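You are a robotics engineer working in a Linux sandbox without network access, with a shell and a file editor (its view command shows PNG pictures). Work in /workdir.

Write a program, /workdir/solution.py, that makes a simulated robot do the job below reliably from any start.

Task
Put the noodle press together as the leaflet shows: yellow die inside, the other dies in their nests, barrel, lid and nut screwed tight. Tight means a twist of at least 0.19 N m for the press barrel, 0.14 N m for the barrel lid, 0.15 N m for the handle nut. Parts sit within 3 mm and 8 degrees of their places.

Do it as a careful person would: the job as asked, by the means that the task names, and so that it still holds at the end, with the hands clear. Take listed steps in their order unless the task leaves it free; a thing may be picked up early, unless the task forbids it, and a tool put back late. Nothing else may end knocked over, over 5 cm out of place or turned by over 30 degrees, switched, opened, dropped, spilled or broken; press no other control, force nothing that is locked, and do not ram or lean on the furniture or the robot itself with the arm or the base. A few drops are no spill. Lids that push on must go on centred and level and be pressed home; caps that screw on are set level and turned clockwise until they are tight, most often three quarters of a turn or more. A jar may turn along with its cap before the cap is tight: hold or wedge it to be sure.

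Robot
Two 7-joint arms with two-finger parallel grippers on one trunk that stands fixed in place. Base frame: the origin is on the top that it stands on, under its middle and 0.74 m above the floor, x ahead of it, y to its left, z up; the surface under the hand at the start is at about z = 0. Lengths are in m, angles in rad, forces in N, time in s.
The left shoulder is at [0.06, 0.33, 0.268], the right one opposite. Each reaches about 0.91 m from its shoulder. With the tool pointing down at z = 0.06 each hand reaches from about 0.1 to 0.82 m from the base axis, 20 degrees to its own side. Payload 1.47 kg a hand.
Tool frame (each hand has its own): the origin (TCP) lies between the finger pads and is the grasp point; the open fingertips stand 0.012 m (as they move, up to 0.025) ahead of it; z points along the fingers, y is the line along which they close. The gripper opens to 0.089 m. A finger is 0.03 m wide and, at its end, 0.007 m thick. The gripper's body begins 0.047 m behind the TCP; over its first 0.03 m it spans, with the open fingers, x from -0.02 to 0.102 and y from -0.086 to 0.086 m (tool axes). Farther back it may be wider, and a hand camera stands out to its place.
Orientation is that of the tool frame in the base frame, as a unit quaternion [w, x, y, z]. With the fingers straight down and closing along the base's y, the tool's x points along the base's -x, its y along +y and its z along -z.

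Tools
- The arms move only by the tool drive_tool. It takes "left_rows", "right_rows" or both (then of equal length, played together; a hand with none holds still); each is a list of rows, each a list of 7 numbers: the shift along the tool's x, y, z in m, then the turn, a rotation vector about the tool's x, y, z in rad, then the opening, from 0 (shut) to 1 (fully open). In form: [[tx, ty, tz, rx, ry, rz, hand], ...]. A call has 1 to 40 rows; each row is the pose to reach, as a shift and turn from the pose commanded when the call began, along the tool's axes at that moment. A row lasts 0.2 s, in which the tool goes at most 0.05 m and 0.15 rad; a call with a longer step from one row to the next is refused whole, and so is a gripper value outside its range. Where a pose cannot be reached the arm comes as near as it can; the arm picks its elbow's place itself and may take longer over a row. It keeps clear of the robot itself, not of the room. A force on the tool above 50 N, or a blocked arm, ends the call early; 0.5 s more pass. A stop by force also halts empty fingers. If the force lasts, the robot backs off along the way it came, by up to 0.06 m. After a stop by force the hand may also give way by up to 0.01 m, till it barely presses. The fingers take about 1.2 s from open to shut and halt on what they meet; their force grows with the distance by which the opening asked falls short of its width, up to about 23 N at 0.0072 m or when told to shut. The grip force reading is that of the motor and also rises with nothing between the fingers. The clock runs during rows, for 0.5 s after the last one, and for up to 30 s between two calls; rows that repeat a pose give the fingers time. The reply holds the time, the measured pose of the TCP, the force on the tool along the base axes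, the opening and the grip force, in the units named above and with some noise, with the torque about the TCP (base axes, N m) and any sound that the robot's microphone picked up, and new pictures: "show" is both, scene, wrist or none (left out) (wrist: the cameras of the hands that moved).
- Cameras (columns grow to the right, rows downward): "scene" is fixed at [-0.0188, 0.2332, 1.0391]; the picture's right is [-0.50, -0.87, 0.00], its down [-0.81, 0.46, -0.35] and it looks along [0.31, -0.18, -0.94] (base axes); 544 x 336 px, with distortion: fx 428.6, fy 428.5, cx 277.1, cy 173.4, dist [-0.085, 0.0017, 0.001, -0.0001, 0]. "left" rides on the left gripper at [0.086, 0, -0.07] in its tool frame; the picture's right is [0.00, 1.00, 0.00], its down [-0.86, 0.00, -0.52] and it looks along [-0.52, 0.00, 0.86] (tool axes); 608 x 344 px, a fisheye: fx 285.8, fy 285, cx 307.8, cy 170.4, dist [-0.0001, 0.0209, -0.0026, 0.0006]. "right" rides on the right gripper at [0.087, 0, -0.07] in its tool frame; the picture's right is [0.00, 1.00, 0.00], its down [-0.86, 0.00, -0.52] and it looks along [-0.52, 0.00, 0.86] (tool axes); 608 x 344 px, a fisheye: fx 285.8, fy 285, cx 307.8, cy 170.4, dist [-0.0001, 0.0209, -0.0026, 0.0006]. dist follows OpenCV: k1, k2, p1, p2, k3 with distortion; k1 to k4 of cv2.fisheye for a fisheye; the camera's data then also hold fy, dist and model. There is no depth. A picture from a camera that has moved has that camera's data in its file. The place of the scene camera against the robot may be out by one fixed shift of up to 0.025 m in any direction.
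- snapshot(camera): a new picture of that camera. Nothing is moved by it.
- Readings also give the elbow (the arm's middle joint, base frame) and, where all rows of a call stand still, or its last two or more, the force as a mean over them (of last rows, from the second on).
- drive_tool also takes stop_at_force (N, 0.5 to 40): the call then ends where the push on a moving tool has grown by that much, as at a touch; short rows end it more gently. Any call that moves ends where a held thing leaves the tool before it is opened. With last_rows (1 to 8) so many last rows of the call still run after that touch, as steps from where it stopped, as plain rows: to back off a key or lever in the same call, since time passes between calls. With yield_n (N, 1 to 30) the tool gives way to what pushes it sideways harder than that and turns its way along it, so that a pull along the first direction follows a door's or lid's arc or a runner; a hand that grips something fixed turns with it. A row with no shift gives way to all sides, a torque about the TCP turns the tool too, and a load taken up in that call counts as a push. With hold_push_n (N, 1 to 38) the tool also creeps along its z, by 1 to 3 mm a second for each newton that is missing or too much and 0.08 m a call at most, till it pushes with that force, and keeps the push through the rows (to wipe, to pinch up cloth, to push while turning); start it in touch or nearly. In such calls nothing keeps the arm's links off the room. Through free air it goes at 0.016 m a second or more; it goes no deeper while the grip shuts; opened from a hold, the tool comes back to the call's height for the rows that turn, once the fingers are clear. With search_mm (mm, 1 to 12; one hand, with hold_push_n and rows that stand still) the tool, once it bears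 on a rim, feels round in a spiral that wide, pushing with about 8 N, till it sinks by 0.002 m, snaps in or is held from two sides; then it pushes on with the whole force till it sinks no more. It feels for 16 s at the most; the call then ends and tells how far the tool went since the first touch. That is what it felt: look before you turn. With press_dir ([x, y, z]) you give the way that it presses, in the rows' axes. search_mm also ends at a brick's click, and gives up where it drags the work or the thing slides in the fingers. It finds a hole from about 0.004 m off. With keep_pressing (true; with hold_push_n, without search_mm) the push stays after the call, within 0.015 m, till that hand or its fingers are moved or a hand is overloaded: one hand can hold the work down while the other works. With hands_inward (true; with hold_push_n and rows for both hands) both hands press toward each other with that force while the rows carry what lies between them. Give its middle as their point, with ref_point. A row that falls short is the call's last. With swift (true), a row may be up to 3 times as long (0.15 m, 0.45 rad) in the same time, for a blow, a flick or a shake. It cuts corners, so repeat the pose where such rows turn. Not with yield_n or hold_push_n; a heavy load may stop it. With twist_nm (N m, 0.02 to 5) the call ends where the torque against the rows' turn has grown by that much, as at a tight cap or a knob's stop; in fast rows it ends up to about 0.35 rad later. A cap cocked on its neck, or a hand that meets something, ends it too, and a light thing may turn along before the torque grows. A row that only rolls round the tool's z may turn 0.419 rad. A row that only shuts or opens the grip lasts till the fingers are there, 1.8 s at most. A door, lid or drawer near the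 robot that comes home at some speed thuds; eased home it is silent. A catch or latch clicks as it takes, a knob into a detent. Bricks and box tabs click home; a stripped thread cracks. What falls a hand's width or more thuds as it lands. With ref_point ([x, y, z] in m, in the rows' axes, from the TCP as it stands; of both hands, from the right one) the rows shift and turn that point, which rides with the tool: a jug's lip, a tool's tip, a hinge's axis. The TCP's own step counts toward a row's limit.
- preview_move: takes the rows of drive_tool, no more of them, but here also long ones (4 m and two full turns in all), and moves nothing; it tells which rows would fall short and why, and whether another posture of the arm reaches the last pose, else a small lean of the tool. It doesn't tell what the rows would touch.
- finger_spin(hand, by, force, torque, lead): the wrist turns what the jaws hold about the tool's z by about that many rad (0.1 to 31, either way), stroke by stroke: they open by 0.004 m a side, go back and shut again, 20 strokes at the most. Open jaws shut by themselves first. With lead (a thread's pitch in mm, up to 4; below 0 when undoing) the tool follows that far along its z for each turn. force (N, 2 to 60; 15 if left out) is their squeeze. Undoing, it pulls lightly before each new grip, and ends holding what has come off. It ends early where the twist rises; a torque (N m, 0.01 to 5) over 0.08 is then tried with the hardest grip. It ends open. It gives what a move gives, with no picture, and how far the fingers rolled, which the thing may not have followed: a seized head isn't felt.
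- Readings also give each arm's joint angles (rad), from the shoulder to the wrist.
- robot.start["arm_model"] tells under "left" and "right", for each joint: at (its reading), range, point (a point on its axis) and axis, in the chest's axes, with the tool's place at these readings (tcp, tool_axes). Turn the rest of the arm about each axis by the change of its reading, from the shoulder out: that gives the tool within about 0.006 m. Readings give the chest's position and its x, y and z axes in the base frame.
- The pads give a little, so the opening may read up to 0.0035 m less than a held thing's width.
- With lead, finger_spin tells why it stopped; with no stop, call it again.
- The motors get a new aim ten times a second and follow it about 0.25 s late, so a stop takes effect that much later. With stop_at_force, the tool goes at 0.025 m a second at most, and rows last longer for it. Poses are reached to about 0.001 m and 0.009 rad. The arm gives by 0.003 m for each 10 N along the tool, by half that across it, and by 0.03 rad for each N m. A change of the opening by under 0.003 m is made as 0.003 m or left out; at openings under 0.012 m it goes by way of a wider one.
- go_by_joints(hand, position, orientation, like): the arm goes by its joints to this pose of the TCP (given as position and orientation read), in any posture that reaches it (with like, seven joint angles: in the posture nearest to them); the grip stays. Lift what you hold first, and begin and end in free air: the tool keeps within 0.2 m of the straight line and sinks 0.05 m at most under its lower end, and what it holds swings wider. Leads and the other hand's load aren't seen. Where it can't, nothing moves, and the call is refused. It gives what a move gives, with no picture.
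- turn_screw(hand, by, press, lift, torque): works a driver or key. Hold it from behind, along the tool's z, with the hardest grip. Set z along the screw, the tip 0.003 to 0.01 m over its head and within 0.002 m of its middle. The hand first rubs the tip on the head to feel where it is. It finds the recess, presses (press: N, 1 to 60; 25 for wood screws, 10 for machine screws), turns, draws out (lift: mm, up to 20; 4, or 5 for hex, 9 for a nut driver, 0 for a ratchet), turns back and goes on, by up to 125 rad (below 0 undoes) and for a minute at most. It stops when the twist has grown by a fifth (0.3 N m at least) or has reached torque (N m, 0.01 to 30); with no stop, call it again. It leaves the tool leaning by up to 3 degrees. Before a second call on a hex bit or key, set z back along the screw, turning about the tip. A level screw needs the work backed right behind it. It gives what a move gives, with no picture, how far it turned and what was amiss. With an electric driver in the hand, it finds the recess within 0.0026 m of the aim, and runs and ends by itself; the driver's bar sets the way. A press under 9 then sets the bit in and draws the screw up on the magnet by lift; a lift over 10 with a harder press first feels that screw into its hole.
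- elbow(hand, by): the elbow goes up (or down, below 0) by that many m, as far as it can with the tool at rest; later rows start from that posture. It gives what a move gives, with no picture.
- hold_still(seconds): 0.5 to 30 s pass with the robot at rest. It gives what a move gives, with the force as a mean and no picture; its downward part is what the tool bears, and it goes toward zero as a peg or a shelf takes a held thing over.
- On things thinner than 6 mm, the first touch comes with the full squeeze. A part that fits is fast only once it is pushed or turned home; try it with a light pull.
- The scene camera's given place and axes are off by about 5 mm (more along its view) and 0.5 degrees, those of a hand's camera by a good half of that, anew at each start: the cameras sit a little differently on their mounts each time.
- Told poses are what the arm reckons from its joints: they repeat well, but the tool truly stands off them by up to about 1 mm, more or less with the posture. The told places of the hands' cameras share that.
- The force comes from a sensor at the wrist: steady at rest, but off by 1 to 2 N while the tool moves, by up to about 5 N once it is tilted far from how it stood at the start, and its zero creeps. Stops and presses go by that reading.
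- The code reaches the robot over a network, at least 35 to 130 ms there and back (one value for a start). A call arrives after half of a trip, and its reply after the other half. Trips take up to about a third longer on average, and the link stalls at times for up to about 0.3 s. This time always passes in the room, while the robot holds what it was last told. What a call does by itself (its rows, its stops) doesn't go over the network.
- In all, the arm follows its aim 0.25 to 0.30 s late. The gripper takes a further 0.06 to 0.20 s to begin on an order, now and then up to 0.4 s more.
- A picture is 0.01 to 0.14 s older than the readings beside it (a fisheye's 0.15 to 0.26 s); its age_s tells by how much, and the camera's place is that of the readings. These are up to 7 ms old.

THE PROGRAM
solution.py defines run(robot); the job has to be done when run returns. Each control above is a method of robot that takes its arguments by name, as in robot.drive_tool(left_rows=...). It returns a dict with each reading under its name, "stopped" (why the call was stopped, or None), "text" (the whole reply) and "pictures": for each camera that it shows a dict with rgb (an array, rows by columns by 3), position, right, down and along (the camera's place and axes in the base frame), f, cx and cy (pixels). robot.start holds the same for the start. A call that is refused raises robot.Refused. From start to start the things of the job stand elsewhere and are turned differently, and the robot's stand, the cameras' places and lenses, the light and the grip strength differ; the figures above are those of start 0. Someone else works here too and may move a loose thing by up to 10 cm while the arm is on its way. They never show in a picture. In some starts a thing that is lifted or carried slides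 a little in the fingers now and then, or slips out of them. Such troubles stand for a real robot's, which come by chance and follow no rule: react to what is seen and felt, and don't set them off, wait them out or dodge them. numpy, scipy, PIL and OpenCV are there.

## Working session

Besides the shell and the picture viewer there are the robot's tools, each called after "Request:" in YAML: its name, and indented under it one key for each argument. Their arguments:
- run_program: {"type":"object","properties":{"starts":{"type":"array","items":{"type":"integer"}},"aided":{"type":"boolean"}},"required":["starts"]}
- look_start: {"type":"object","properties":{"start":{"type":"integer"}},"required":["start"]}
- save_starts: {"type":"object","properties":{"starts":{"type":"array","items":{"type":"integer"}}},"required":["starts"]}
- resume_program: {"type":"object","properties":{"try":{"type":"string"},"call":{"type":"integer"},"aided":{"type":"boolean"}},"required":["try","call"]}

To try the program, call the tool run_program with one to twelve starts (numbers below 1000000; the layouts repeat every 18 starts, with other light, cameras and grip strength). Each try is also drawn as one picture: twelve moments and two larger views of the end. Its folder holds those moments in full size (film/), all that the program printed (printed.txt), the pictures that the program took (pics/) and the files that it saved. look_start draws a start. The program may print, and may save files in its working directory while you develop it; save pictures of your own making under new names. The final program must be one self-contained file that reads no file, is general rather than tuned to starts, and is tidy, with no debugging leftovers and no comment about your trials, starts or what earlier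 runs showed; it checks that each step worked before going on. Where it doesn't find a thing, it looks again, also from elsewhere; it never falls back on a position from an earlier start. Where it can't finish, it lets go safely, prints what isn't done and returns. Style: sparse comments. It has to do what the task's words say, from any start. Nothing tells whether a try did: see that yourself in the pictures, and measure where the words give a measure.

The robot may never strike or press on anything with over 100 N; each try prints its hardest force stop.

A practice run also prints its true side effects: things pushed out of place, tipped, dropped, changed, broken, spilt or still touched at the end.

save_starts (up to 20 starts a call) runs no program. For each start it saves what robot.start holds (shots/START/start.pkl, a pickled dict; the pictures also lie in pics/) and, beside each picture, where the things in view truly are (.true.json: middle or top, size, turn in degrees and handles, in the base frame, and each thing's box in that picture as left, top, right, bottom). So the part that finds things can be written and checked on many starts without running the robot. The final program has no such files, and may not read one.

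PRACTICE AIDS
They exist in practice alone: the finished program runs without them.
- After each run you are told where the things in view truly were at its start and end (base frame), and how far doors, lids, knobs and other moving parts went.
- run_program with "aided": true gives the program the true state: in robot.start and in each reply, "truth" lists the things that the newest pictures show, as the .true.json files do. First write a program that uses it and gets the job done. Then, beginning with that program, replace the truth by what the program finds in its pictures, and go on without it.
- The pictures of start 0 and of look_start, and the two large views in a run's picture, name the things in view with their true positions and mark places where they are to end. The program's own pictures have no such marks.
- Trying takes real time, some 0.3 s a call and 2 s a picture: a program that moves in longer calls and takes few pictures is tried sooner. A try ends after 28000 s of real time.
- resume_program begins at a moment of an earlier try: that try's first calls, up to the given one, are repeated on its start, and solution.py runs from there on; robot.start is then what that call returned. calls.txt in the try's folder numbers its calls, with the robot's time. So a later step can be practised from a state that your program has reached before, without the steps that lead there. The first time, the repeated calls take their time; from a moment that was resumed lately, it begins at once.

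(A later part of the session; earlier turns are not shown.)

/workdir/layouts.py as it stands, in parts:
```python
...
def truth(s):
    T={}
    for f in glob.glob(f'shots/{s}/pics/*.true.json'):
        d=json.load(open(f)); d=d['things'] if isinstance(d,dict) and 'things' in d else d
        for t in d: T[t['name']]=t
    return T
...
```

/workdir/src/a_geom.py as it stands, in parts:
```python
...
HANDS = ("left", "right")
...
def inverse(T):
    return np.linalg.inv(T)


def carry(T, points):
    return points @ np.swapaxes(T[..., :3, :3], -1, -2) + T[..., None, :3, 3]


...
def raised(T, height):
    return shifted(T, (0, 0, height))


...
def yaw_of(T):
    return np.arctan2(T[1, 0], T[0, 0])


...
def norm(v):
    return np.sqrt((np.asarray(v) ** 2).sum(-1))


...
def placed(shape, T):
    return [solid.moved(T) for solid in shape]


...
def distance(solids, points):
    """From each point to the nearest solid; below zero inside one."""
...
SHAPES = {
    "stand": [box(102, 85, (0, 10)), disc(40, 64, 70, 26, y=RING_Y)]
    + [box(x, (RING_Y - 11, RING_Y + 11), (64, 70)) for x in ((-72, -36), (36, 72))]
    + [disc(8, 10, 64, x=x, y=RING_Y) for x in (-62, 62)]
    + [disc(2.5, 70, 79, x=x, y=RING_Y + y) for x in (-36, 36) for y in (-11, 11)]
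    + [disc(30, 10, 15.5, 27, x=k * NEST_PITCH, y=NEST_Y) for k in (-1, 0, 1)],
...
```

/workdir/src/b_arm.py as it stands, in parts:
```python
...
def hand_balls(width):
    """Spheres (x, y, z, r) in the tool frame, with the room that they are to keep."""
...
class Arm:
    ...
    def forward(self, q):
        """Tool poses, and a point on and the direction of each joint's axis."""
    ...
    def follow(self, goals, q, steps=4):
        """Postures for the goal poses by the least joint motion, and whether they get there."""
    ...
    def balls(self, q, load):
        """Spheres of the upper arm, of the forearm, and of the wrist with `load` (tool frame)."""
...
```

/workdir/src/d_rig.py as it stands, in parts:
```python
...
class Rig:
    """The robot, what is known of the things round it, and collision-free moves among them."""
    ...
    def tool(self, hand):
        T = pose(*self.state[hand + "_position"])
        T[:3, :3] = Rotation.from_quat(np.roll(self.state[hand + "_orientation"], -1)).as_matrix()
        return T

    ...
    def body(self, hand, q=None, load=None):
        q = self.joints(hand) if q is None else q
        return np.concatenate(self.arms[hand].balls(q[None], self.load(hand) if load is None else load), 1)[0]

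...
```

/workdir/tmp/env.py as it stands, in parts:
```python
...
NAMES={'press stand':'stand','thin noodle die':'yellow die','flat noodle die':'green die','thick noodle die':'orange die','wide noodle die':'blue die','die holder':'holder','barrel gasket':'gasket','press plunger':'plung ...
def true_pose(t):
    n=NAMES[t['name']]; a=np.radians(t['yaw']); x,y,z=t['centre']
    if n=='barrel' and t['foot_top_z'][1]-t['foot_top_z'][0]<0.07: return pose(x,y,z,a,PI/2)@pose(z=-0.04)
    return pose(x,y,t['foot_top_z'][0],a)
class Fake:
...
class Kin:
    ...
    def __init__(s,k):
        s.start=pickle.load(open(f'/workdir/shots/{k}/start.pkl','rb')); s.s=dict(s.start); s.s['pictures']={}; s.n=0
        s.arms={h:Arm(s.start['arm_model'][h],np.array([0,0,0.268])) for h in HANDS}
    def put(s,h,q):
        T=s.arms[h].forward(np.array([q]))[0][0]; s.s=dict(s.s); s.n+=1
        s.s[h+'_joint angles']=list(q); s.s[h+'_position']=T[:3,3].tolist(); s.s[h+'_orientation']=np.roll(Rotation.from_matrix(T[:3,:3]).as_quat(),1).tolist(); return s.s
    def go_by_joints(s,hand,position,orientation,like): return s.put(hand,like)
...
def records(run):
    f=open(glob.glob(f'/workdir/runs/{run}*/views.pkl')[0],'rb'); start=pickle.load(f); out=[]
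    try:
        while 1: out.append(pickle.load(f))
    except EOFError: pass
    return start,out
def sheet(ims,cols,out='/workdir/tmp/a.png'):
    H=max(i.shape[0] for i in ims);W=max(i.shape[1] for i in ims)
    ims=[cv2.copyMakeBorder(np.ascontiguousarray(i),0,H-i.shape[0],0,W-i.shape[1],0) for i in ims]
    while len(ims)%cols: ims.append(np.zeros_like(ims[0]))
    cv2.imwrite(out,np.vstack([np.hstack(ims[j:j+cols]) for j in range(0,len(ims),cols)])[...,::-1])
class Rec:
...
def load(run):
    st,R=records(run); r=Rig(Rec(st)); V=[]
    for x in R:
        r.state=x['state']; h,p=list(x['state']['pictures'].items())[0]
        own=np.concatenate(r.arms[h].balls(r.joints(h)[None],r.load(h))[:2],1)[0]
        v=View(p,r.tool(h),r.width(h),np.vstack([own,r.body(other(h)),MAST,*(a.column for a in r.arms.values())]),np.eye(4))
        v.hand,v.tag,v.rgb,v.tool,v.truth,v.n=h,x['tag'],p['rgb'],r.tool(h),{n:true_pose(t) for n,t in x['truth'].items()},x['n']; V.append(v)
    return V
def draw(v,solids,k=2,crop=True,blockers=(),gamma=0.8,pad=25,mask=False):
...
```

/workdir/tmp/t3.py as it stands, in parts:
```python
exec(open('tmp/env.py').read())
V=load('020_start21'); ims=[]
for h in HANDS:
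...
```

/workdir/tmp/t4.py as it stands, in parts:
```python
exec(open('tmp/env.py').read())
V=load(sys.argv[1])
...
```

Request:
run_program:
  starts: [37,40,41,42,43,45,50,52,53]
  aided: true

```text
start 37: the program ran to its end; ended at 248 s after 155 calls; force stops 0; side effects: none; picture: runs/022_start37/film.png
truly, at the start (base frame, m): press stand middle [0.375, -0.225, 0.04], turned 82.0 degrees; thin noodle die middle [0.142, -0.035, 0.005], turned -112.0 degrees; flat noodle die middle [0.521, 0.119, 0.005], turned 45.0 degrees; thick noodle die middle [0.476, 0.029, 0.005], turned -89.0 degrees; wide noodle die middle [0.242, 0.018, 0.005], turned -143.0 degrees; die holder middle [0.354, 0.033, 0.015], turned -142.0 degrees; barrel gasket middle [0.332, 0.181, 0.017], turned -85.0 degrees; press plunger middle [0.551, -0.578, 0.066], turned -91.0 degrees; buffer ring middle [0.085, -0.582, 0.006], turned 120.0 degrees; press handle middle [0.332, -0.57, 0.008], turned -45.0 degrees; press barrel middle [0.32, -0.423, 0.028], turned -157.0 degrees; barrel lid middle [0.369, -0.722, 0.009], turned -109.0 degrees; handle nut middle [0.467, -0.429, 0.009], turned -30.0 degrees; leaflet middle [0.636, -0.266, 0.133], turned -91.0 degrees; wooden rest middle [0.332, 0.181, 0.007], turned -85.0 degrees
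truly, at the end (base frame, m): press stand middle [0.375, -0.225, 0.04], turned 82.0 degrees; thin noodle die middle [0.142, -0.035, 0.005], turned -112.0 degrees; flat noodle die middle [0.521, 0.119, 0.005], turned 45.0 degrees; thick noodle die middle [0.476, 0.029, 0.005], turned -89.0 degrees; wide noodle die middle [0.242, 0.018, 0.005], turned -143.0 degrees; die holder middle [0.354, 0.033, 0.015], turned -142.0 degrees; barrel gasket middle [0.332, 0.181, 0.017], turned -85.0 degrees; press plunger middle [0.551, -0.578, 0.066], turned -91.0 degrees; buffer ring middle [0.085, -0.582, 0.006], turned 120.0 degrees; press handle middle [0.332, -0.57, 0.008], turned -45.0 degrees; press barrel middle [0.32, -0.423, 0.028], turned -157.0 degrees; barrel lid middle [0.369, -0.722, 0.009], turned -109.0 degrees; handle nut middle [0.467, -0.429, 0.009], turned -30.0 degrees

start 40: the program ran to its end; ended at 254 s after 155 calls; force stops 0; side effects: none; picture: runs/022_start40/film.png
truly, at the start (base frame, m): press stand middle [0.257, -0.144, 0.04], turned -19.0 degrees; thin noodle die middle [0.246, 0.265, 0.005], turned 47.0 degrees; flat noodle die middle [0.447, -0.089, 0.005], turned 145.0 degrees; thick noodle die middle [0.188, 0.066, 0.005], turned -106.0 degrees; wide noodle die middle [0.486, 0.003, 0.005], turned 140.0 degrees; die holder middle [0.301, 0.066, 0.015], turned 175.0 degrees; barrel gasket middle [0.35, 0.252, 0.017], turned -93.0 degrees; press plunger middle [0.243, -0.562, 0.066], turned 165.0 degrees; buffer ring middle [0.35, -0.419, 0.006], turned -38.0 degrees; press handle middle [0.472, -0.496, 0.008], turned 94.0 degrees; press barrel middle [0.356, -0.51, 0.028], turned -135.0 degrees; barrel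 lid middle [0.187, -0.32, 0.009], turned 51.0 degrees; handle nut middle [0.305, -0.305, 0.009], turned 60.0 degrees; leaflet middle [0.652, -0.212, 0.133], turned -93.0 degrees; wooden rest middle [0.35, 0.252, 0.007], turned -93.0 degrees
truly, at the end (base frame, m): press stand middle [0.257, -0.144, 0.04], turned -19.0 degrees; thin noodle die middle [0.246, 0.265, 0.005], turned 47.0 degrees; flat noodle die middle [0.447, -0.089, 0.005], turned 145.0 degrees; thick noodle die middle [0.188, 0.066, 0.005], turned -106.0 degrees; wide noodle die middle [0.486, 0.003, 0.005], turned 140.0 degrees; die holder middle [0.301, 0.066, 0.015], turned 175.0 degrees; barrel gasket middle [0.35, 0.252, 0.017], turned -93.0 degrees; press plunger middle [0.243, -0.562, 0.066], turned 165.0 degrees; buffer ring middle [0.35, -0.419, 0.006], turned -38.0 degrees; press handle middle [0.472, -0.496, 0.008], turned 94.0 degrees; press barrel middle [0.356, -0.51, 0.028], turned -135.0 degrees; barrel lid middle [0.187, -0.32, 0.009], turned 51.0 degrees; handle nut middle [0.305, -0.305, 0.009], turned 60.0 degrees

start 41: the program ran to its end; ended at 277 s after 170 calls; force stops 0; side effects: none; picture: runs/022_start41/film.png
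truly, at the start (base frame, m): press stand middle [0.332, 0.057, 0.04], turned 174.0 degrees; thin noodle die middle [0.514, 0.279, 0.005], turned 144.0 degrees; flat noodle die middle [0.163, -0.037, 0.005], turned 54.0 degrees; thick noodle die middle [0.397, 0.229, 0.005], turned -102.0 degrees; wide noodle die middle [0.128, 0.139, 0.005], turned 69.0 degrees; die holder middle [0.173, 0.389, 0.015], turned 11.0 degrees; barrel gasket middle [0.419, 0.406, 0.017], turned -94.0 degrees; press plunger middle [0.112, -0.151, 0.066], turned -83.0 degrees; buffer ring middle [0.249, -0.41, 0.006], turned 111.0 degrees; press handle middle [0.417, -0.265, 0.008], turned -46.0 degrees; press barrel middle [0.3, -0.168, 0.028], turned 67.0 degrees; barrel lid middle [0.184, -0.326, 0.009], turned -57.0 degrees; handle nut middle [0.306, -0.279, 0.009], turned -53.0 degrees; leaflet middle [0.608, -0.004, 0.133], turned -89.0 degrees; wooden rest middle [0.419, 0.406, 0.007], turned -94.0 degrees
truly, at the end (base frame, m): press stand middle [0.332, 0.057, 0.04], turned 174.0 degrees; thin noodle die middle [0.514, 0.279, 0.005], turned 144.0 degrees; flat noodle die middle [0.163, -0.037, 0.005], turned 54.0 degrees; thick noodle die middle [0.397, 0.229, 0.005], turned -102.0 degrees; wide noodle die middle [0.128, 0.139, 0.005], turned 69.0 degrees; die holder middle [0.173, 0.389, 0.015], turned 11.0 degrees; barrel gasket middle [0.419, 0.406, 0.017], turned -94.0 degrees; press plunger middle [0.112, -0.151, 0.066], turned -83.0 degrees; buffer ring middle [0.249, -0.41, 0.006], turned 111.0 degrees; press handle middle [0.417, -0.265, 0.008], turned -46.0 degrees; press barrel middle [0.3, -0.168, 0.028], turned 67.0 degrees; barrel lid middle [0.184, -0.326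, 0.009], turned -57.0 degrees; handle nut middle [0.306, -0.279, 0.009], turned -53.0 degrees

start 42: the program ran to its end; ended at 271 s after 167 calls; force stops 0; side effects: none; picture: runs/022_start42/film.png
truly, at the start (base frame, m): press stand middle [0.407, -0.14, 0.04], turned -17.0 degrees; thin noodle die middle [0.368, 0.118, 0.005], turned -178.0 degrees; flat noodle die middle [0.597, 0.255, 0.005], turned 61.0 degrees; thick noodle die middle [0.299, 0.04, 0.005], turned 95.0 degrees; wide noodle die middle [0.374, 0.206, 0.005], turned 52.0 degrees; die holder middle [0.19, 0.117, 0.015], turned 1.0 degrees; barrel gasket middle [0.343, 0.354, 0.017], turned -127.0 degrees; press plunger middle [0.497, -0.398, 0.066], turned 5.0 degrees; buffer ring middle [0.21, -0.191, 0.006], turned -177.0 degrees; press handle middle [0.219, -0.448, 0.008], turned -57.0 degrees; press barrel middle [0.197, -0.12, 0.028], turned 0.0 degrees; barrel lid middle [0.191, -0.267, 0.009], turned 24.0 degrees; handle nut middle [0.41, -0.388, 0.009], turned -13.0 degrees; leaflet middle [0.653, -0.091, 0.133], turned -87.0 degrees; wooden rest middle [0.343, 0.354, 0.007], turned -127.0 degrees
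truly, at the end (base frame, m): press stand middle [0.407, -0.14, 0.04], turned -17.0 degrees; thin noodle die middle [0.368, 0.118, 0.005], turned -178.0 degrees; flat noodle die middle [0.597, 0.255, 0.005], turned 61.0 degrees; thick noodle die middle [0.299, 0.04, 0.005], turned 95.0 degrees; wide noodle die middle [0.374, 0.206, 0.005], turned 52.0 degrees; die holder middle [0.19, 0.117, 0.015], turned 1.0 degrees; barrel gasket middle [0.343, 0.354, 0.017], turned -127.0 degrees; press plunger middle [0.497, -0.398, 0.066], turned 5.0 degrees; buffer ring middle [0.21, -0.191, 0.006], turned -177.0 degrees; press handle middle [0.219, -0.448, 0.008], turned -57.0 degrees; press barrel middle [0.197, -0.12, 0.028], turned 0.0 degrees; barrel lid middle [0.191, -0.267, 0.009], turned 24.0 degrees; handle nut middle [0.41, -0.388, 0.009], turned -13.0 degrees

start 43: the program ran to its end; ended at 267 s after 162 calls; force stops 0; side effects: none; picture: runs/022_start43/film.png
truly, at the start (base frame, m): press stand middle [0.215, 0.014, 0.04], turned 100.0 degrees; thin noodle die middle [0.239, 0.266, 0.005], turned 131.0 degrees; flat noodle die middle [0.36, 0.389, 0.005], turned 78.0 degrees; thick noodle die middle [0.24, 0.557, 0.005], turned 166.0 degrees; wide noodle die middle [0.452, 0.095, 0.005], turned 149.0 degrees; die holder middle [0.43, 0.228, 0.015], turned -151.0 degrees; barrel gasket middle [0.474, 0.513, 0.017], turned -72.0 degrees; press plunger middle [0.328, -0.399, 0.066], turned 173.0 degrees; buffer ring middle [0.174, -0.168, 0.006], turned -12.0 degrees; press handle middle [0.323, -0.209, 0.008], turned -120.0 degrees; press barrel middle [0.42, -0.017, 0.028], turned 154.0 degrees; barrel lid middle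 [0.51, -0.208, 0.009], turned -124.0 degrees; handle nut middle [0.493, -0.128, 0.009], turned -158.0 degrees; leaflet middle [0.641, 0.106, 0.133], turned -94.0 degrees; wooden rest middle [0.474, 0.513, 0.007], turned -72.0 degrees
truly, at the end (base frame, m): press stand middle [0.215, 0.014, 0.04], turned 100.0 degrees; thin noodle die middle [0.239, 0.266, 0.005], turned 131.0 degrees; flat noodle die middle [0.36, 0.389, 0.005], turned 78.0 degrees; thick noodle die middle [0.24, 0.557, 0.005], turned 166.0 degrees; wide noodle die middle [0.452, 0.095, 0.005], turned 149.0 degrees; die holder middle [0.43, 0.228, 0.015], turned -151.0 degrees; barrel gasket middle [0.474, 0.513, 0.017], turned -72.0 degrees; press plunger middle [0.328, -0.399, 0.066], turned 173.0 degrees; buffer ring middle [0.174, -0.168, 0.006], turned -12.0 degrees; press handle middle [0.323, -0.209, 0.008], turned -120.0 degrees; press barrel middle [0.396, -0.086, 0.028], turned 155.0 degrees; barrel lid middle [0.51, -0.208, 0.009], turned -124.0 degrees; handle nut middle [0.493, -0.128, 0.009], turned -158.0 degrees

start 45: the program crashed; ended at 43 s after 24 calls; force stops 2, the hardest at 60 N; side effects: none; picture: runs/022_start45/film.png
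truly, at the start (base frame, m): press stand middle [0.385, -0.06, 0.04], turned 43.0 degrees; thin noodle die middle [0.179, 0.111, 0.005], turned 56.0 degrees; flat noodle die middle [0.115, -0.136, 0.005], turned 92.0 degrees; thick noodle die middle [0.206, -0.285, 0.005], turned -80.0 degrees; wide noodle die middle [0.404, -0.245, 0.005], turned -44.0 degrees; die holder middle [0.238, 0.019, 0.015], turned -36.0 degrees; barrel gasket middle [0.157, 0.216, 0.017], turned -30.0 degrees; press plunger middle [0.388, -0.355, 0.066], turned -50.0 degrees; buffer ring middle [0.297, -0.433, 0.006], turned -156.0 degrees; press handle middle [0.551, -0.568, 0.008], turned 38.0 degrees; press barrel middle [0.607, -0.208, 0.028], turned -101.0 degrees; barrel lid middle [0.706, -0.312, 0.009], turned 129.0 degrees; handle nut middle [0.466, -0.284, 0.009], turned -67.0 degrees; leaflet middle [0.533, 0.11, 0.133], turned -45.0 degrees
truly, at the end (base frame, m): press stand middle [0.385, -0.06, 0.04], turned 43.0 degrees; thin noodle die middle [0.179, 0.111, 0.005], turned 56.0 degrees; flat noodle die middle [0.115, -0.136, 0.005], turned 92.0 degrees; thick noodle die middle [0.206, -0.285, 0.005], turned -80.0 degrees; wide noodle die middle [0.404, -0.245, 0.005], turned -44.0 degrees; die holder middle [0.238, 0.019, 0.015], turned -36.0 degrees; barrel gasket middle [0.157, 0.216, 0.017], turned -30.0 degrees; press plunger middle [0.388, -0.355, 0.066], turned -50.0 degrees; buffer ring middle [0.297, -0.433, 0.006], turned -156.0 degrees; press handle middle [0.551, -0.568, 0.008], turned 38.0 degrees; press barrel middle [0.607, -0.208, 0.028], turned -101.0 degrees; barrel lid middle [0.706, -0.312, 0.009], turned 129.0 degrees; handle nut middle [0.466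, -0.284, 0.009], turned -67.0 degrees; leaflet middle [0.533, 0.11, 0.133], turned -45.0 degrees
Traceback (most recent call last):
  File "solution.py", line 538, in run
    r.park(h)
    ~~~~~~^^^
  File "solution.py", line 479, in park
    self.travel(hand, self.parked[hand])
    ~~~~~~~~~~~^^^^^^^^^^^^^^^^^^^^^^^^^
  File "solution.py", line 430, in travel
    raise Trouble(f"the {hand} arm left its way ({stopped})")
<run_path>.Trouble: the left arm left its way (stopped (left hand): the force on the tool passed its limit at 50 N (the readings are from after the stop); the commanded pose is now the measured one)

start 50: the program crashed; ended at 45 s after 23 calls; force stops 3, the hardest at 68 N; side effects: none; picture: runs/022_start50/film.png
truly, at the start (base frame, m): press stand middle [0.266, -0.186, 0.04], turned 74.0 degrees; thin noodle die middle [0.281, 0.091, 0.005], turned -179.0 degrees; thick noodle die middle [0.149, 0.015, 0.005], turned -143.0 degrees; wide noodle die middle [0.034, 0.183, 0.005], turned 170.0 degrees; die holder middle [0.079, -0.099, 0.015], turned 135.0 degrees; barrel gasket middle [0.116, 0.11, 0.017], turned -48.0 degrees; press plunger middle [0.48, -0.21, 0.066], turned -125.0 degrees; buffer ring middle [0.387, -0.432, 0.006], turned -56.0 degrees; press handle middle [0.581, -0.169, 0.008], turned -87.0 degrees; press barrel middle [0.414, -0.059, 0.028], turned 43.0 degrees; barrel lid middle [0.599, -0.525, 0.009], turned 69.0 degrees; handle nut middle [0.316, -0.4, 0.009], turned 98.0 degrees; leaflet middle [0.578, 0.078, 0.133], turned -44.0 degrees; wooden rest middle [0.116, 0.11, 0.007], turned -48.0 degrees
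truly, at the end (base frame, m): press stand middle [0.266, -0.186, 0.04], turned 74.0 degrees; thin noodle die middle [0.281, 0.091, 0.005], turned -179.0 degrees; flat noodle die middle [-0.037, -0.171, 0.005], turned 129.0 degrees; thick noodle die middle [0.149, 0.015, 0.005], turned -143.0 degrees; wide noodle die middle [0.034, 0.183, 0.005], turned 170.0 degrees; die holder middle [0.079, -0.099, 0.015], turned 135.0 degrees; barrel gasket middle [0.116, 0.11, 0.017], turned -48.0 degrees; press plunger middle [0.48, -0.21, 0.066], turned -125.0 degrees; buffer ring middle [0.387, -0.432, 0.006], turned -56.0 degrees; press handle middle [0.581, -0.169, 0.008], turned -87.0 degrees; press barrel middle [0.414, -0.059, 0.028], turned 43.0 degrees; barrel lid middle [0.599, -0.525, 0.009], turned 69.0 degrees; handle nut middle [0.316, -0.4, 0.009], turned 98.0 degrees
Traceback (most recent call last):
  File "solution.py", line 538, in run
    r.park(h)
    ~~~~~~^^^
  File "solution.py", line 479, in park
    self.travel(hand, self.parked[hand])
    ~~~~~~~~~~~^^^^^^^^^^^^^^^^^^^^^^^^^
  File "solution.py", line 430, in travel
    raise Trouble(f"the {hand} arm left its way ({stopped})")
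<run_path>.Trouble: the left arm left its way (stopped (left hand): the force on the tool passed its limit at 68 N (the readings are from after the stop); the commanded pose is now the measured one)

start 52: the program ran to its end; ended at 262 s after 163 calls; force stops 0; side effects: none; picture: runs/022_start52/film.png
truly, at the start (base frame, m): press stand middle [0.419, 0.187, 0.04], turned -71.0 degrees; thin noodle die middle [0.51, 0.379, 0.005], turned 77.0 degrees; flat noodle die middle [0.232, 0.198, 0.005], turned -87.0 degrees; thick noodle die middle [0.379, 0.371, 0.005], turned 79.0 degrees; wide noodle die middle [0.47, 0.514, 0.005], turned 41.0 degrees; die holder middle [0.147, 0.459, 0.015], turned -59.0 degrees; barrel gasket middle [0.321, 0.539, 0.017], turned -102.0 degrees; press plunger middle [0.519, 0.016, 0.066], turned 169.0 degrees; buffer ring middle [0.209, -0.172, 0.006], turned 154.0 degrees; press handle middle [0.313, -0.281, 0.008], turned -163.0 degrees; press barrel middle [0.152, -0.026, 0.028], turned -42.0 degrees; barrel lid middle [0.424, -0.164, 0.009], turned 34.0 degrees; handle nut middle [0.359, -0.011, 0.009], turned -124.0 degrees; wooden rest middle [0.321, 0.539, 0.007], turned -102.0 degrees; leaflet middle [0.665, 0.131, 0.133], turned -89.0 degrees
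truly, at the end (base frame, m): press stand middle [0.419, 0.187, 0.04], turned -71.0 degrees; thin noodle die middle [0.51, 0.379, 0.005], turned 77.0 degrees; flat noodle die middle [0.232, 0.198, 0.005], turned -87.0 degrees; thick noodle die middle [0.379, 0.371, 0.005], turned 79.0 degrees; wide noodle die middle [0.47, 0.514, 0.005], turned 41.0 degrees; die holder middle [0.147, 0.459, 0.015], turned -59.0 degrees; barrel gasket middle [0.321, 0.539, 0.017], turned -102.0 degrees; press plunger middle [0.519, 0.016, 0.066], turned 169.0 degrees; press handle middle [0.313, -0.281, 0.008], turned -163.0 degrees; press barrel middle [0.152, -0.026, 0.028], turned -42.0 degrees; barrel lid middle [0.424, -0.164, 0.009], turned 34.0 degrees; handle nut middle [0.359, -0.011, 0.009], turned -124.0 degrees; wooden rest middle [0.321, 0.539, 0.007], turned -102.0 degrees

start 53: the program ran to its end; ended at 269 s after 159 calls; force stops 0; side effects: none; picture: runs/022_start53/film.png
truly, at the start (base frame, m): press stand middle [0.374, -0.18, 0.04], turned 28.0 degrees; thin noodle die middle [0.414, 0.341, 0.005], turned -77.0 degrees; flat noodle die middle [0.501, 0.068, 0.005], turned 135.0 degrees; thick noodle die middle [0.237, 0.086, 0.005], turned -25.0 degrees; wide noodle die middle [0.459, 0.178, 0.005], turned 66.0 degrees; die holder middle [0.359, 0.038, 0.015], turned 145.0 degrees; barrel gasket middle [0.284, 0.201, 0.017], turned -73.0 degrees; press plunger middle [0.295, -0.499, 0.066], turned 39.0 degrees; buffer ring middle [0.177, -0.463, 0.006], turned 151.0 degrees; press handle middle [0.538, -0.543, 0.008], turned 17.0 degrees; press barrel middle [0.21, -0.391, 0.028], turned -11.0 degrees; barrel lid middle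 [0.144, -0.163, 0.009], turned -40.0 degrees; handle nut middle [0.144, -0.254, 0.009], turned 141.0 degrees; leaflet middle [0.636, -0.213, 0.133], turned -93.0 degrees; wooden rest middle [0.284, 0.201, 0.007], turned -73.0 degrees
truly, at the end (base frame, m): press stand middle [0.374, -0.18, 0.04], turned 28.0 degrees; thick noodle die middle [0.237, 0.086, 0.005], turned -25.0 degrees; barrel gasket middle [0.284, 0.201, 0.017], turned -73.0 degrees; press plunger middle [0.295, -0.499, 0.066], turned 39.0 degrees; buffer ring middle [0.177, -0.463, 0.006], turned 151.0 degrees; press handle middle [0.538, -0.543, 0.008], turned 17.0 degrees; press barrel middle [0.21, -0.391, 0.028], turned -11.0 degrees; barrel lid middle [0.144, -0.163, 0.009], turned -40.0 degrees; handle nut middle [0.144, -0.254, 0.009], turned 141.0 degrees
```

View /workdir/runs/022_start50/film.png

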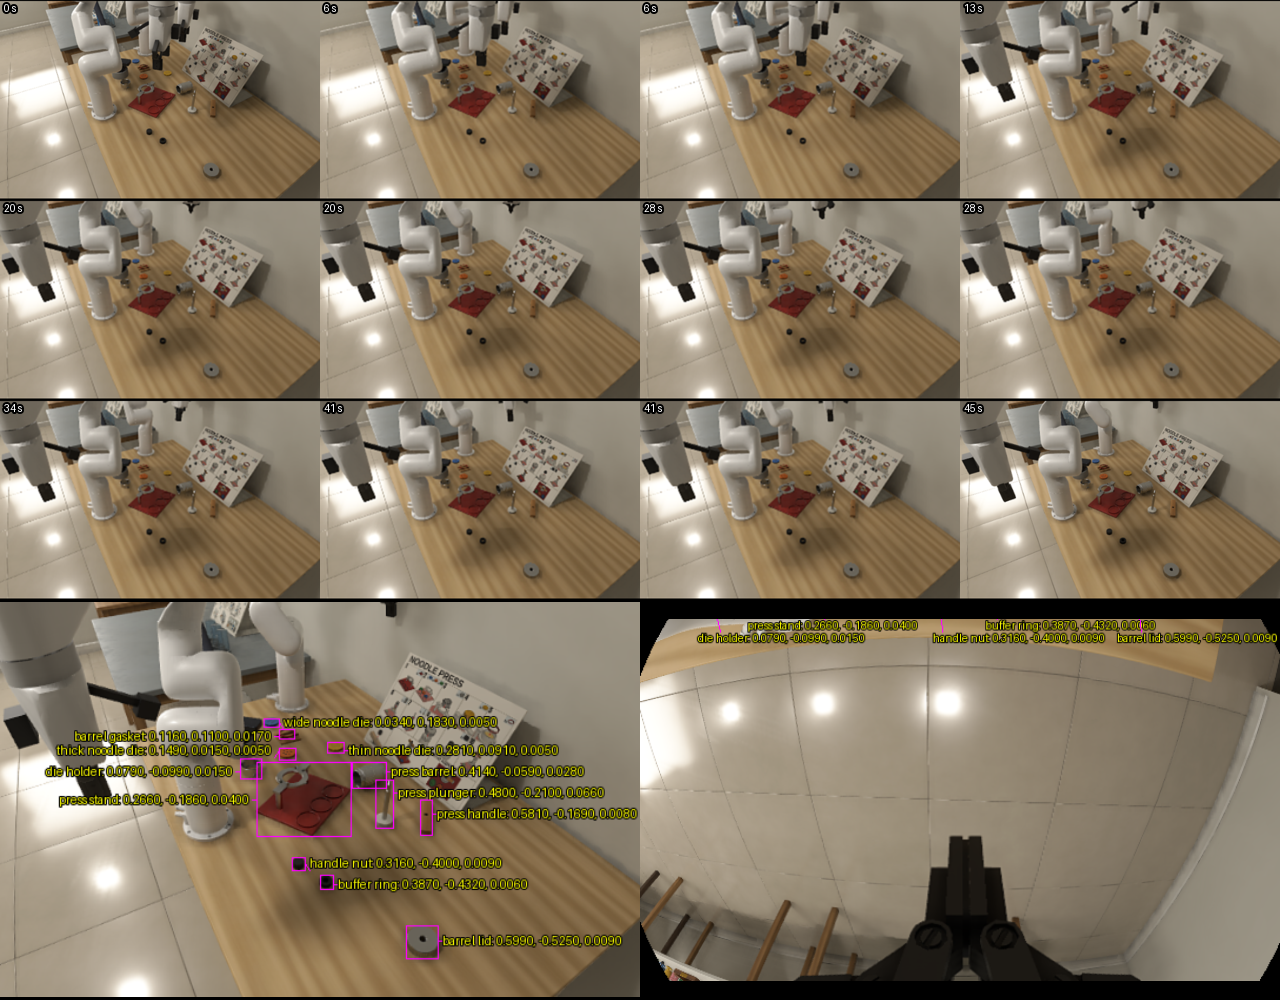

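```bash
cd /workdir && cut -c1-200 runs/022_start50/log.txt; echo; tail -12 runs/022_start45/log.txt | cut -c1-200
```

```text
#1 drive l t=2.0 p=[0.3879, -0.0504, 0.3213] F=[0.0, 0.0, 0.0] w=0.0 g=22.9   
#2 drive l t=2.8 p=[0.3873, -0.05, 0.3494] F=[-0.2, -0.1, -0.3] w=0.0 g=22.5   
#3 drive r t=4.8 p=[0.3641, -0.3717, 0.3611] F=[0.1, 0.0, 0.0] w=0.0 g=21.2   
#4 drive r t=5.6 p=[0.3641, -0.3717, 0.3611] F=[0.1, 0.0, 0.1] w=0.0 g=20.9   
#5 go_by r t=9.1 p=[0.2858, -0.5363, 0.3825] F=[0.0, 0.2, 0.0] w=0.0 g=21.0 dq=0.005   
#6 go_by r t=12.6 p=[0.1295, -0.6441, 0.38] F=[0.2, 0.2, -0.1] w=0.0 g=21.1 dq=0.077   
#7 go_by l t=15.3 p=[0.508, 0.2812, 0.3469] F=[-8.7, -31.1, -1.1] w=0.0 g=22.0 dq=0.082   
#8 go_by l t=16.4 p=[0.5062, 0.2845, 0.3483] F=[-3.5, -2.2, 2.0] w=0.0 g=0.1 dq=1.575  stopped (left hand): the force on the tool passed its limit at 50 N (the readings are from after the stop); the c
TROUBLE the left arm left its way (stopped (left hand): the force on the tool passed its limit at 50 N (the readings are from after the stop); the commanded pose is now the measured one)
#9 go_by l t=19.9 p=[0.3596, 0.36, 0.3299] F=[-0.2, -0.3, -0.3] w=0.0 g=0.0 dq=0.009   
#10 drive l t=20.6 p=[0.3596, 0.3598, 0.3299] F=[0.0, -0.2, -0.1] w=0.0 g=0.1 {'show': 'wrist'}  
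#11 go_by l t=23.2 p=[0.3606, 0.1207, 0.33] F=[-0.1, -0.1, 0.0] w=0.0 g=0.0 dq=0.020   
#12 drive l t=24.8 p=[0.3596, 0.1194, 0.3297] F=[-0.4, -0.4, -0.1] w=0.0 g=0.0 {'show': 'wrist'}  
#13 go_by l t=28.3 p=[0.3377, 0.1487, 0.3575] F=[-0.1, 0.0, -0.1] w=0.0 g=0.1 dq=0.067   
#14 go_by l t=31.7 p=[0.3199, 0.1602, 0.3295] F=[-0.1, -0.2, -0.2] w=0.0 g=0.1 dq=0.030   
#15 drive l t=32.5 p=[0.3198, 0.1602, 0.3295] F=[-0.2, 0.0, -0.2] w=0.0 g=0.0 {'show': 'wrist'}  
#16 go_by l t=34.0 p=[0.3197, 0.1599, 0.3393] F=[-0.1, 0.1, -0.1] w=0.0 g=0.1 dq=0.005   
#17 go_by l t=35.4 p=[0.3606, 0.16, 0.3296] F=[-0.2, -0.1, -0.1] w=0.0 g=0.2 dq=0.010   
#18 drive l t=36.2 p=[0.3602, 0.1601, 0.3297] F=[-0.5, -0.1, 0.1] w=0.0 g=0.1 {'show': 'wrist'}  
#19 go_by l t=37.7 p=[0.3947, 0.3169, 0.3306] F=[-0.2, -0.3, -0.1] w=0.0 g=0.0 dq=0.378  stopped (left hand): the force on the tool passed its limit at 50 N (the readings are from after the stop); the
TROUBLE the left arm left its way (stopped (left hand): the force on the tool passed its limit at 50 N (the readings are from after the stop); the commanded pose is now the measured one)
#20 go_by l t=41.1 p=[0.3793, 0.1999, 0.3299] F=[-0.2, -0.3, -0.3] w=0.0 g=0.1 dq=0.019   
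#21 drive l t=41.9 p=[0.3795, 0.2001, 0.33] F=[-0.3, -0.3, -0.2] w=0.0 g=0.0 {'show': 'wrist'}  
#22 go_by l t=43.7 p=[0.3916, 0.3903, 0.3464] F=[-3.1, -11.5, -0.6] w=0.0 g=0.0 dq=0.024   
#23 go_by l t=44.8 p=[0.3806, 0.4068, 0.3482] F=[-3.0, -2.3, 0.3] w=0.0 g=0.0 dq=0.715  stopped (left hand): the force on the tool passed its limit at 68 N (the readings are from after the stop); the 

#14 go_by l t=26.4 p=[0.3378, 0.1496, 0.3569] F=[0.4, 0.2, -0.2] w=0.0 g=0.1 dq=0.074   
#15 go_by l t=29.8 p=[0.3208, 0.1602, 0.3299] F=[0.3, 0.0, -0.1] w=0.0 g=0.0 dq=0.014   
#16 drive l t=30.5 p=[0.3208, 0.1602, 0.3298] F=[0.3, 0.1, 0.0] w=0.0 g=0.1 {'show': 'wrist'}  
#17 go_by l t=32.0 p=[0.3199, 0.1604, 0.34] F=[0.7, -0.5, 0.1] w=0.0 g=0.1 dq=0.010   
#18 go_by l t=33.4 p=[0.3603, 0.1603, 0.3302] F=[0.5, -0.6, 0.0] w=0.0 g=0.1 dq=0.006   
#19 drive l t=34.1 p=[0.3602, 0.1602, 0.3302] F=[0.4, -0.7, 0.0] w=0.0 g=0.1 {'show': 'wrist'}  
#20 go_by l t=35.7 p=[0.3932, 0.3167, 0.3297] F=[0.4, -0.3, 0.3] w=0.0 g=0.1 dq=0.359  stopped (left hand): the arm was blocked (hand on something outside); the commanded pose is now the measured one 
TROUBLE the left arm left its way (stopped (left hand): the arm was blocked (hand on something outside); the commanded pose is now the measured one)
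#21 go_by l t=39.0 p=[0.3796, 0.1995, 0.3299] F=[0.5, 0.3, -0.2] w=0.0 g=0.1 dq=0.021   
#22 drive l t=39.8 p=[0.3797, 0.1997, 0.3298] F=[0.5, 0.2, -0.3] w=0.0 g=0.1 {'show': 'wrist'}  
#23 go_by l t=41.6 p=[0.3917, 0.3916, 0.347] F=[-3.3, -11.3, -0.3] w=0.0 g=0.1 dq=0.027   
#24 go_by l t=42.7 p=[0.3846, 0.4025, 0.3487] F=[0.5, -0.3, 0.3] w=0.0 g=0.0 dq=0.764  stopped (left hand): the force on the tool passed its limit at 50 N (the readings are from after the stop); the c
```

```bash
cd /workdir
cat > tmp/t5.py <<'E'
exec(open('tmp/env.py').read())
from layouts import truth
for s in range(18):
    r=Rig(Fake(s)); th={NAMES[n]:true_pose(t) for n,t in truth(s).items()}; L=inverse(th['leaflet'])
    far=max((carry(L,T[None,:3,3])[0,1],n) for n,T in th.items() if n!='leaflet')
    print(s,[ (r.tool(h)[:3,3].round(2).tolist(),round(np.degrees(yaw_of(r.tool(h))))) for h in HANDS],'body',[round((carry(L,r.body(h)[:,:3])[:,1]+r.body(h)[:,3]).max(),2) for h in HANDS],'far part',round(far[0],3),far[1])
for run in ['020_start21','020_start10','022_start43']:
    st,R=records(run)
    for a,b in zip(R,R[1:]):
        for n in a['truth']:
            if norm(np.subtract(a['truth'][n]['centre'],b['truth'][n]['centre']))>0.005:
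                h=list(b['state']['pictures'])[0]
                print(run,n,a['truth'][n]['centre'],b['truth'][n]['centre'],'between',a['n'],a['tag'],n in a['seen'],a['state']['t'],b['n'],b['tag'],b['state']['t'],b['state'][h+'_position'])
E
python3 tmp/t5.py
```

```text
0 [([0.33, 0.33, 0.37], 180), ([0.49, -0.05, 0.27], 180)] body [np.float64(-0.15), np.float64(0.03)] far part -0.077 holder
1 [([0.46, -0.01, 0.35], 180), ([0.39, -0.53, 0.32], 180)] body [np.float64(-0.11), np.float64(-0.17)] far part -0.08 plunger
2 [([0.39, 0.04, 0.31], 180), ([0.43, -0.5, 0.31], 180)] body [np.float64(-0.19), np.float64(-0.13)] far part -0.151 nut
3 [([0.39, 0.24, 0.32], 180), ([0.44, -0.15, 0.28], 180)] body [np.float64(-0.13), np.float64(-0.08)] far part -0.059 handle
4 [([0.46, 0.01, 0.29], 180), ([0.4, -0.38, 0.29], 180)] body [np.float64(-0.13), np.float64(-0.17)] far part -0.165 handle
5 [([0.42, 0.19, 0.28], 180), ([0.37, -0.13, 0.3], 180)] body [np.float64(-0.11), np.float64(-0.17)] far part -0.089 yellow die
6 [([0.46, 0.0, 0.26], 180), ([0.36, -0.29, 0.32], 180)] body [np.float64(-0.11), np.float64(-0.23)] far part -0.038 green die
7 [([0.34, 0.32, 0.35], 180), ([0.46, -0.01, 0.29], 180)] body [np.float64(-0.25), np.float64(-0.1)] far part -0.108 lid
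8 [([0.45, 0.24, 0.29], 180), ([0.43, -0.17, 0.3], 180)] body [np.float64(-0.14), np.float64(-0.16)] far part -0.1 blue die
9 [([0.46, -0.02, 0.35], 180), ([0.45, -0.46, 0.3], 180)] body [np.float64(-0.06), np.float64(-0.39)] far part -0.139 barrel
10 [([0.36, 0.29, 0.35], 180), ([0.46, -0.02, 0.34], 180)] body [np.float64(-0.22), np.float64(-0.11)] far part -0.149 yellow die
11 [([0.53, -0.0, 0.27], 180), ([0.39, -0.4, 0.31], 180)] body [np.float64(-0.06), np.float64(-0.17)] far part -0.14 orange die
12 [([0.45, -0.09, 0.27], 180), ([0.07, -0.73, 0.26], 180)] body [np.float64(-0.14), np.float64(-0.48)] far part -0.072 blue die
13 [([0.43, 0.18, 0.31], 180), ([0.44, -0.14, 0.28], 180)] body [np.float64(-0.16), np.float64(-0.14)] far part -0.093 plunger
14 [([0.46, -0.02, 0.3], -180), ([0.43, -0.41, 0.29], 180)] body [np.float64(-0.06), np.float64(-0.38)] far part -0.176 handle
15 [([0.36, 0.15, 0.35], -180), ([0.43, -0.17, 0.26], 180)] body [np.float64(-0.19), np.float64(-0.12)] far part -0.165 barrel
16 [([0.43, 0.41, 0.32], 180), ([0.39, 0.03, 0.28], 180)] body [np.float64(-0.16), np.float64(-0.2)] far part -0.148 plunger
17 [([0.46, 0.02, 0.33], 180), ([0.48, -0.42, 0.26], 180)] body [np.float64(-0.11), np.float64(-0.07)] far part -0.081 handle
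020_start21 barrel [0.259, -0.186, 0.028] [0.288, -0.113, 0.028] between 113 barrel True 208.2 122 nut 226.2 [0.381, -0.2492, 0.0993]
020_start21 leaflet [0.596, 0.019, 0.133] [0.604, 0.023, 0.133] between 122 nut True 226.2 135 yellow die 248.7 [0.3285, 0.2781, 0.097]
020_start10 barrel [0.205, 0.06, 0.028] [0.163, 0.117, 0.028] between 151 buffer ring True 265.9 155 barrel 271.1 [0.2053, 0.06, 0.1038]
022_start43 barrel [0.42, -0.017, 0.028] [0.396, -0.086, 0.028] between 102 handle True 192.8 106 barrel 198.5 [0.4204, -0.0168, 0.1041]
```

```bash
cd /workdir && grep -n -E '^#(12[0-9]|13[0-6]) ' runs/020_start21/log.txt | cut -c1-150; cat > tmp/t6.py <<'E'
exec(open('tmp/env.py').read())
for run in ['020_start21','020_start18','020_start2','020_start10','022_start43','022_start52','022_start37']:
    st,R=records(run); last=None
    for a in R:
        if 'leaflet' in a['seen']:
            t=a['truth']['leaflet']; k=(t['centre'],t['yaw'],t['size'])
            if k!=last: print(run,a['n'],a['tag'],k)
            last=k
E
python3 tmp/t6.py; grep -h -E 'TROUBLE|NO SPOT|PREVIEW|REFUSED' runs/022_start{37,40,41,42,43,52,53}/log.txt | cut -c1-220
```

```text
127:#120 go_by l t=223.8 p=[0.3815, -0.2479, 0.0993] F=[0.4, -0.2, -0.2] w=0.0416 g=0.0 dq=0.015   
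128:#121 drive l t=225.4 p=[0.3809, -0.2493, 0.0994] F=[-0.2, 0.0, -0.3] w=0.0416 g=0.1   
129:#122 drive l t=226.2 p=[0.381, -0.2492, 0.0993] F=[-0.1, -0.2, -0.2] w=0.0416 g=0.1 {'show': 'wrist'}  
131:#123 go_by l t=227.3 p=[0.3804, -0.2485, 0.1485] F=[0.0, -0.2, 0.2] w=0.0416 g=0.1 dq=0.007   
132:#124 go_by l t=228.7 p=[0.5897, 0.0518, 0.2459] F=[-0.3, -0.2, 0.2] w=0.0416 g=0.2 dq=0.011   
133:#125 go_by l t=230.9 p=[0.5746, 0.3784, 0.3186] F=[-0.3, 0.0, 0.0] w=0.0416 g=0.0 dq=0.019   
134:#126 go_by l t=233.1 p=[0.3904, 0.5948, 0.3634] F=[0.1, -0.1, -0.2] w=0.0416 g=0.1 dq=0.036   
135:#127 go_by l t=234.7 p=[0.1607, 0.6389, 0.38] F=[0.2, -0.3, -0.1] w=0.0416 g=0.1 dq=0.070   
136:#128 drive r t=237.2 p=[0.16, -0.6403, 0.38] F=[-0.3, 0.2, -0.2] w=0.0676 g=0.1   
137:#129 go_by r t=238.8 p=[0.3981, -0.5856, 0.3631] F=[-0.1, 0.6, -0.4] w=0.0676 g=0.0 dq=0.024   
138:#130 go_by r t=241.0 p=[0.5769, -0.3551, 0.3184] F=[-0.2, 0.1, -0.7] w=0.0676 g=0.0 dq=0.007   
139:#131 go_by r t=243.2 p=[0.5716, -0.0132, 0.2447] F=[-0.3, 0.2, -0.1] w=0.0676 g=0.1 dq=0.025   
140:#132 go_by r t=244.7 p=[0.3287, 0.2774, 0.1472] F=[-0.4, 0.3, 0.1] w=0.0676 g=0.1 dq=0.016   
141:#133 go_by r t=246.4 p=[0.3286, 0.2781, 0.097] F=[0.0, 0.3, -0.1] w=0.0676 g=0.1 dq=0.019   
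142:#134 drive r t=247.2 p=[0.3285, 0.2781, 0.097] F=[-0.2, 0.1, 0.0] w=0.0676 g=0.0   
143:#135 drive r t=248.7 p=[0.3285, 0.2781, 0.097] F=[-0.2, 0.2, -0.2] w=0.0676 g=0.1 {'show': 'wrist'}  
145:#136 drive r t=249.6 p=[0.3285, 0.2781, 0.097] F=[-0.1, 0.2, 0.0] w=0.0676 g=0.1   
020_start21 17 survey ([0.596, 0.019, 0.133], -91.0, [0.42, 0.193, 0.265])
020_start21 135 yellow die ([0.604, 0.023, 0.133], -90.0, [0.42, 0.193, 0.265])
020_start18 16 survey ([0.538, 0.001, 0.133], -93.0, [0.42, 0.193, 0.265])
020_start2 17 survey ([0.596, 0.019, 0.133], -91.0, [0.42, 0.193, 0.265])
020_start2 135 yellow die ([0.604, 0.023, 0.133], -90.0, [0.42, 0.193, 0.265])
020_start10 15 survey ([0.643, 0.109, 0.133], -91.0, [0.42, 0.193, 0.265])
022_start43 13 survey ([0.641, 0.106, 0.133], -94.0, [0.42, 0.193, 0.265])
022_start43 121 yellow die ([0.644, 0.107, 0.133], -94.0, [0.42, 0.193, 0.265])
022_start52 11 survey ([0.665, 0.131, 0.133], -89.0, [0.42, 0.193, 0.265])
022_start37 30 survey ([0.636, -0.266, 0.133], -91.0, [0.42, 0.193, 0.265])
022_start37 95 green die ([0.638, -0.265, 0.133], -92.0, [0.42, 0.193, 0.265])
```

```bash
cd /workdir && sed -i "s#/workdir/runs/{run}\*/views.pkl#/workdir/runs/{run}/views.pkl#" tmp/env.py; ls runs/022_start37; sed -n 84,96p runs/022_start37/calls.txt | cut -c1-300; grep -E '^#(8[4-9]|9[0-5]) ' runs/022_start37/log.txt | cut -c1-130;  grep -E '^#(10[6-9]|11[0-9]|12[01]) ' runs/022_start43/log.txt | cut -c1-130
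```

```text
calls.txt
film
film.png
log.txt
pics
printed.txt
solution.py
views.pkl
84 154.5 s drive_tool
85 154.6 s preview_move
86 157.0 s go_by_joints
87 159.4 s go_by_joints
88 161.1 s go_by_joints
89 163.6 s go_by_joints
90 166.2 s drive_tool
91 168.1 s go_by_joints
92 170.5 s go_by_joints
93 172.3 s go_by_joints
94 174.0 s go_by_joints
95 174.8 s drive_tool
96 175.6 s drive_tool
#84 drive l t=154.5 p=[0.1417, -0.0344, 0.0968] F=[-0.1, 0.1, -0.3] w=0.0676 g=0.1 {'show': 'wrist'}  
#85 go_by l t=157.0 p=[0.3606, 0.0897, 0.1645] F=[0.0, -0.1, -0.2] w=0.0676 g=0.0 dq=0.007   
#86 go_by l t=159.4 p=[0.4408, 0.3289, 0.2364] F=[0.3, 0.1, -0.3] w=0.0676 g=0.0 dq=0.014   
#87 go_by l t=161.1 p=[0.341, 0.5542, 0.3095] F=[0.0, -0.2, -0.1] w=0.0676 g=0.0 dq=0.040   
#88 go_by l t=163.6 p=[0.1303, 0.6436, 0.3798] F=[0.1, 0.3, -0.1] w=0.0676 g=0.0 dq=0.077   
#89 drive r t=166.2 p=[0.1303, -0.6437, 0.3795] F=[0.2, 0.0, -0.3] w=0.0668 g=0.0   
#90 go_by r t=168.1 p=[0.4173, -0.5937, 0.3465] F=[0.0, -0.1, -0.2] w=0.0668 g=0.0 dq=0.021   
#91 go_by r t=170.5 p=[0.6158, -0.2927, 0.2667] F=[0.1, -0.1, -0.2] w=0.0668 g=0.0 dq=0.007   
#92 go_by r t=172.3 p=[0.52, 0.1183, 0.1468] F=[0.1, -0.3, -0.2] w=0.0668 g=0.0 dq=0.021   
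#93 go_by r t=174.0 p=[0.5208, 0.1192, 0.0967] F=[0.4, -0.1, -0.2] w=0.0668 g=0.0 dq=0.026   
#94 drive r t=174.8 p=[0.5209, 0.1191, 0.0967] F=[0.4, -0.2, -0.1] w=0.0668 g=0.1   
#95 drive r t=175.6 p=[0.5209, 0.1191, 0.0967] F=[0.4, -0.1, -0.1] w=0.0668 g=0.0 {'show': 'wrist'}  
#106 drive l t=198.5 p=[0.4204, -0.0168, 0.1041] F=[0.0, -0.4, -0.1] w=0.0707 g=0.1 {'show': 'wrist'}  
#107 drive l t=199.8 p=[0.4204, -0.0168, 0.1041] F=[0.0, -0.5, -0.1] w=0.0415 g=0.0   
#108 go_by l t=202.3 p=[0.4932, -0.128, 0.0994] F=[0.1, -0.3, -0.1] w=0.0415 g=0.0 dq=0.005   
#109 drive l t=203.1 p=[0.4932, -0.128, 0.0994] F=[0.1, -0.3, 0.0] w=0.0415 g=0.0   
#110 drive l t=204.0 p=[0.4932, -0.128, 0.0994] F=[0.1, -0.3, -0.1] w=0.0415 g=0.0 {'show': 'wrist'}  
#111 go_by l t=206.5 p=[0.6152, 0.1731, 0.2034] F=[0.1, -0.3, -0.1] w=0.0415 g=0.1 dq=0.005   
#112 go_by l t=208.1 p=[0.5441, 0.463, 0.2877] F=[0.2, -0.1, 0.1] w=0.0415 g=0.1 dq=0.050   
#113 go_by l t=210.4 p=[0.3472, 0.6304, 0.3467] F=[0.0, -0.5, -0.2] w=0.0415 g=0.1 dq=0.009   
#114 go_by l t=211.8 p=[0.1304, 0.6426, 0.38] F=[0.2, -0.4, -0.1] w=0.0415 g=0.0 dq=0.075   
#115 drive r t=213.7 p=[0.1301, -0.6431, 0.3798] F=[-0.2, -0.2, -0.3] w=0.0666 g=0.1   
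#116 go_by r t=215.4 p=[0.3872, -0.6034, 0.323] F=[0.4, 0.2, 0.3] w=0.0666 g=0.1 dq=0.019   
#117 go_by r t=217.0 p=[0.5717, -0.3509, 0.2539] F=[0.0, -0.1, -0.1] w=0.0666 g=0.1 dq=0.069   
#118 go_by r t=218.6 p=[0.5284, 0.003, 0.1787] F=[0.3, -0.7, -0.4] w=0.0666 g=0.2 dq=0.014   
#119 go_by r t=221.0 p=[0.2359, 0.2558, 0.1014] F=[0.1, -1.1, 0.1] w=0.0666 g=0.0 dq=0.017   
#120 drive r t=222.7 p=[0.2347, 0.2562, 0.1014] F=[0.5, -1.1, 0.2] w=0.0666 g=0.1   
#121 drive r t=223.5 p=[0.2346, 0.2562, 0.1014] F=[0.4, -1.2, 0.1] w=0.0666 g=0.1 {'show': 'wrist'}  
```

```bash
cd /workdir && cat > tmp/t7.py <<'E'
exec(open('tmp/env.py').read())
import re
for run,n0,n1,h in [('022_start37',84,95,'right'),('022_start43',110,121,'left'),('022_start43',110,121,'right')]:
    st,R=records(run); R={x['n']:x for x in R}; r=Rig(Rec(st)); L=true_pose(R[n0]['truth']['leaflet']); S=placed(SHAPES['leaflet'],L)
    a,b=(r.parked[h],np.array(R[n1]['state'][h+'_joint angles'])) if h=='right' else (np.array(R[n0]['state'][h+'_joint angles']),r.parked[h])
    if run.endswith('37'): b=r.arms[h].follow(raised(r.arms[h].forward(b[None])[0],0.05),b[None],8)[0][0]
    q=np.linspace(a,b,100); B=np.concatenate(r.arms[h].balls(q,hand_balls(0.05)),1); G=distance(S,B[...,:3])-B[...,3]
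    k,j=np.unravel_index(G.argmin(),G.shape); print(run,h,G.min(),k,j,B.shape[1],B[k,j],r.arms[h].forward(q[k][None])[0][0,:3,3],a,b)
V=load('022_start43'); ims=[draw(v,[placed(SHAPES['leaflet'],V[12].truth['leaflet'])],1.5,False) for v in (V[2],V[3],V[4],V[10])]; sheet(ims,2)
E
python3 tmp/t7.py
```

```text
022_start37 right 0.0260187157927871 81 36 84 [ 0.645 -0.114  0.198  0.004] [ 0.617 -0.103  0.217] [-1.351 -0.51  -0.     2.081 -0.     1.571 -2.184] [ 0.754  0.671  0.027  1.325 -0.016  1.143 -0.004]
022_start43 left 0.016355315935354758 16 51 84 [0.623 0.074 0.15  0.004] [0.595 0.062 0.169] [ 0.813  0.67   0.002  1.47  -0.003  1.     0.03 ] [-1.351 -0.51  -0.     2.081 -0.     1.57  -2.182]
022_start43 right 0.04470785322389197 67 36 84 [ 0.606 -0.108  0.193  0.004] [ 0.571 -0.105  0.202] [-1.35  -0.51  -0.     2.081 -0.     1.571 -2.183] [ 1.381  0.412 -0.106  2.112 -0.122  0.122  0.237]
```

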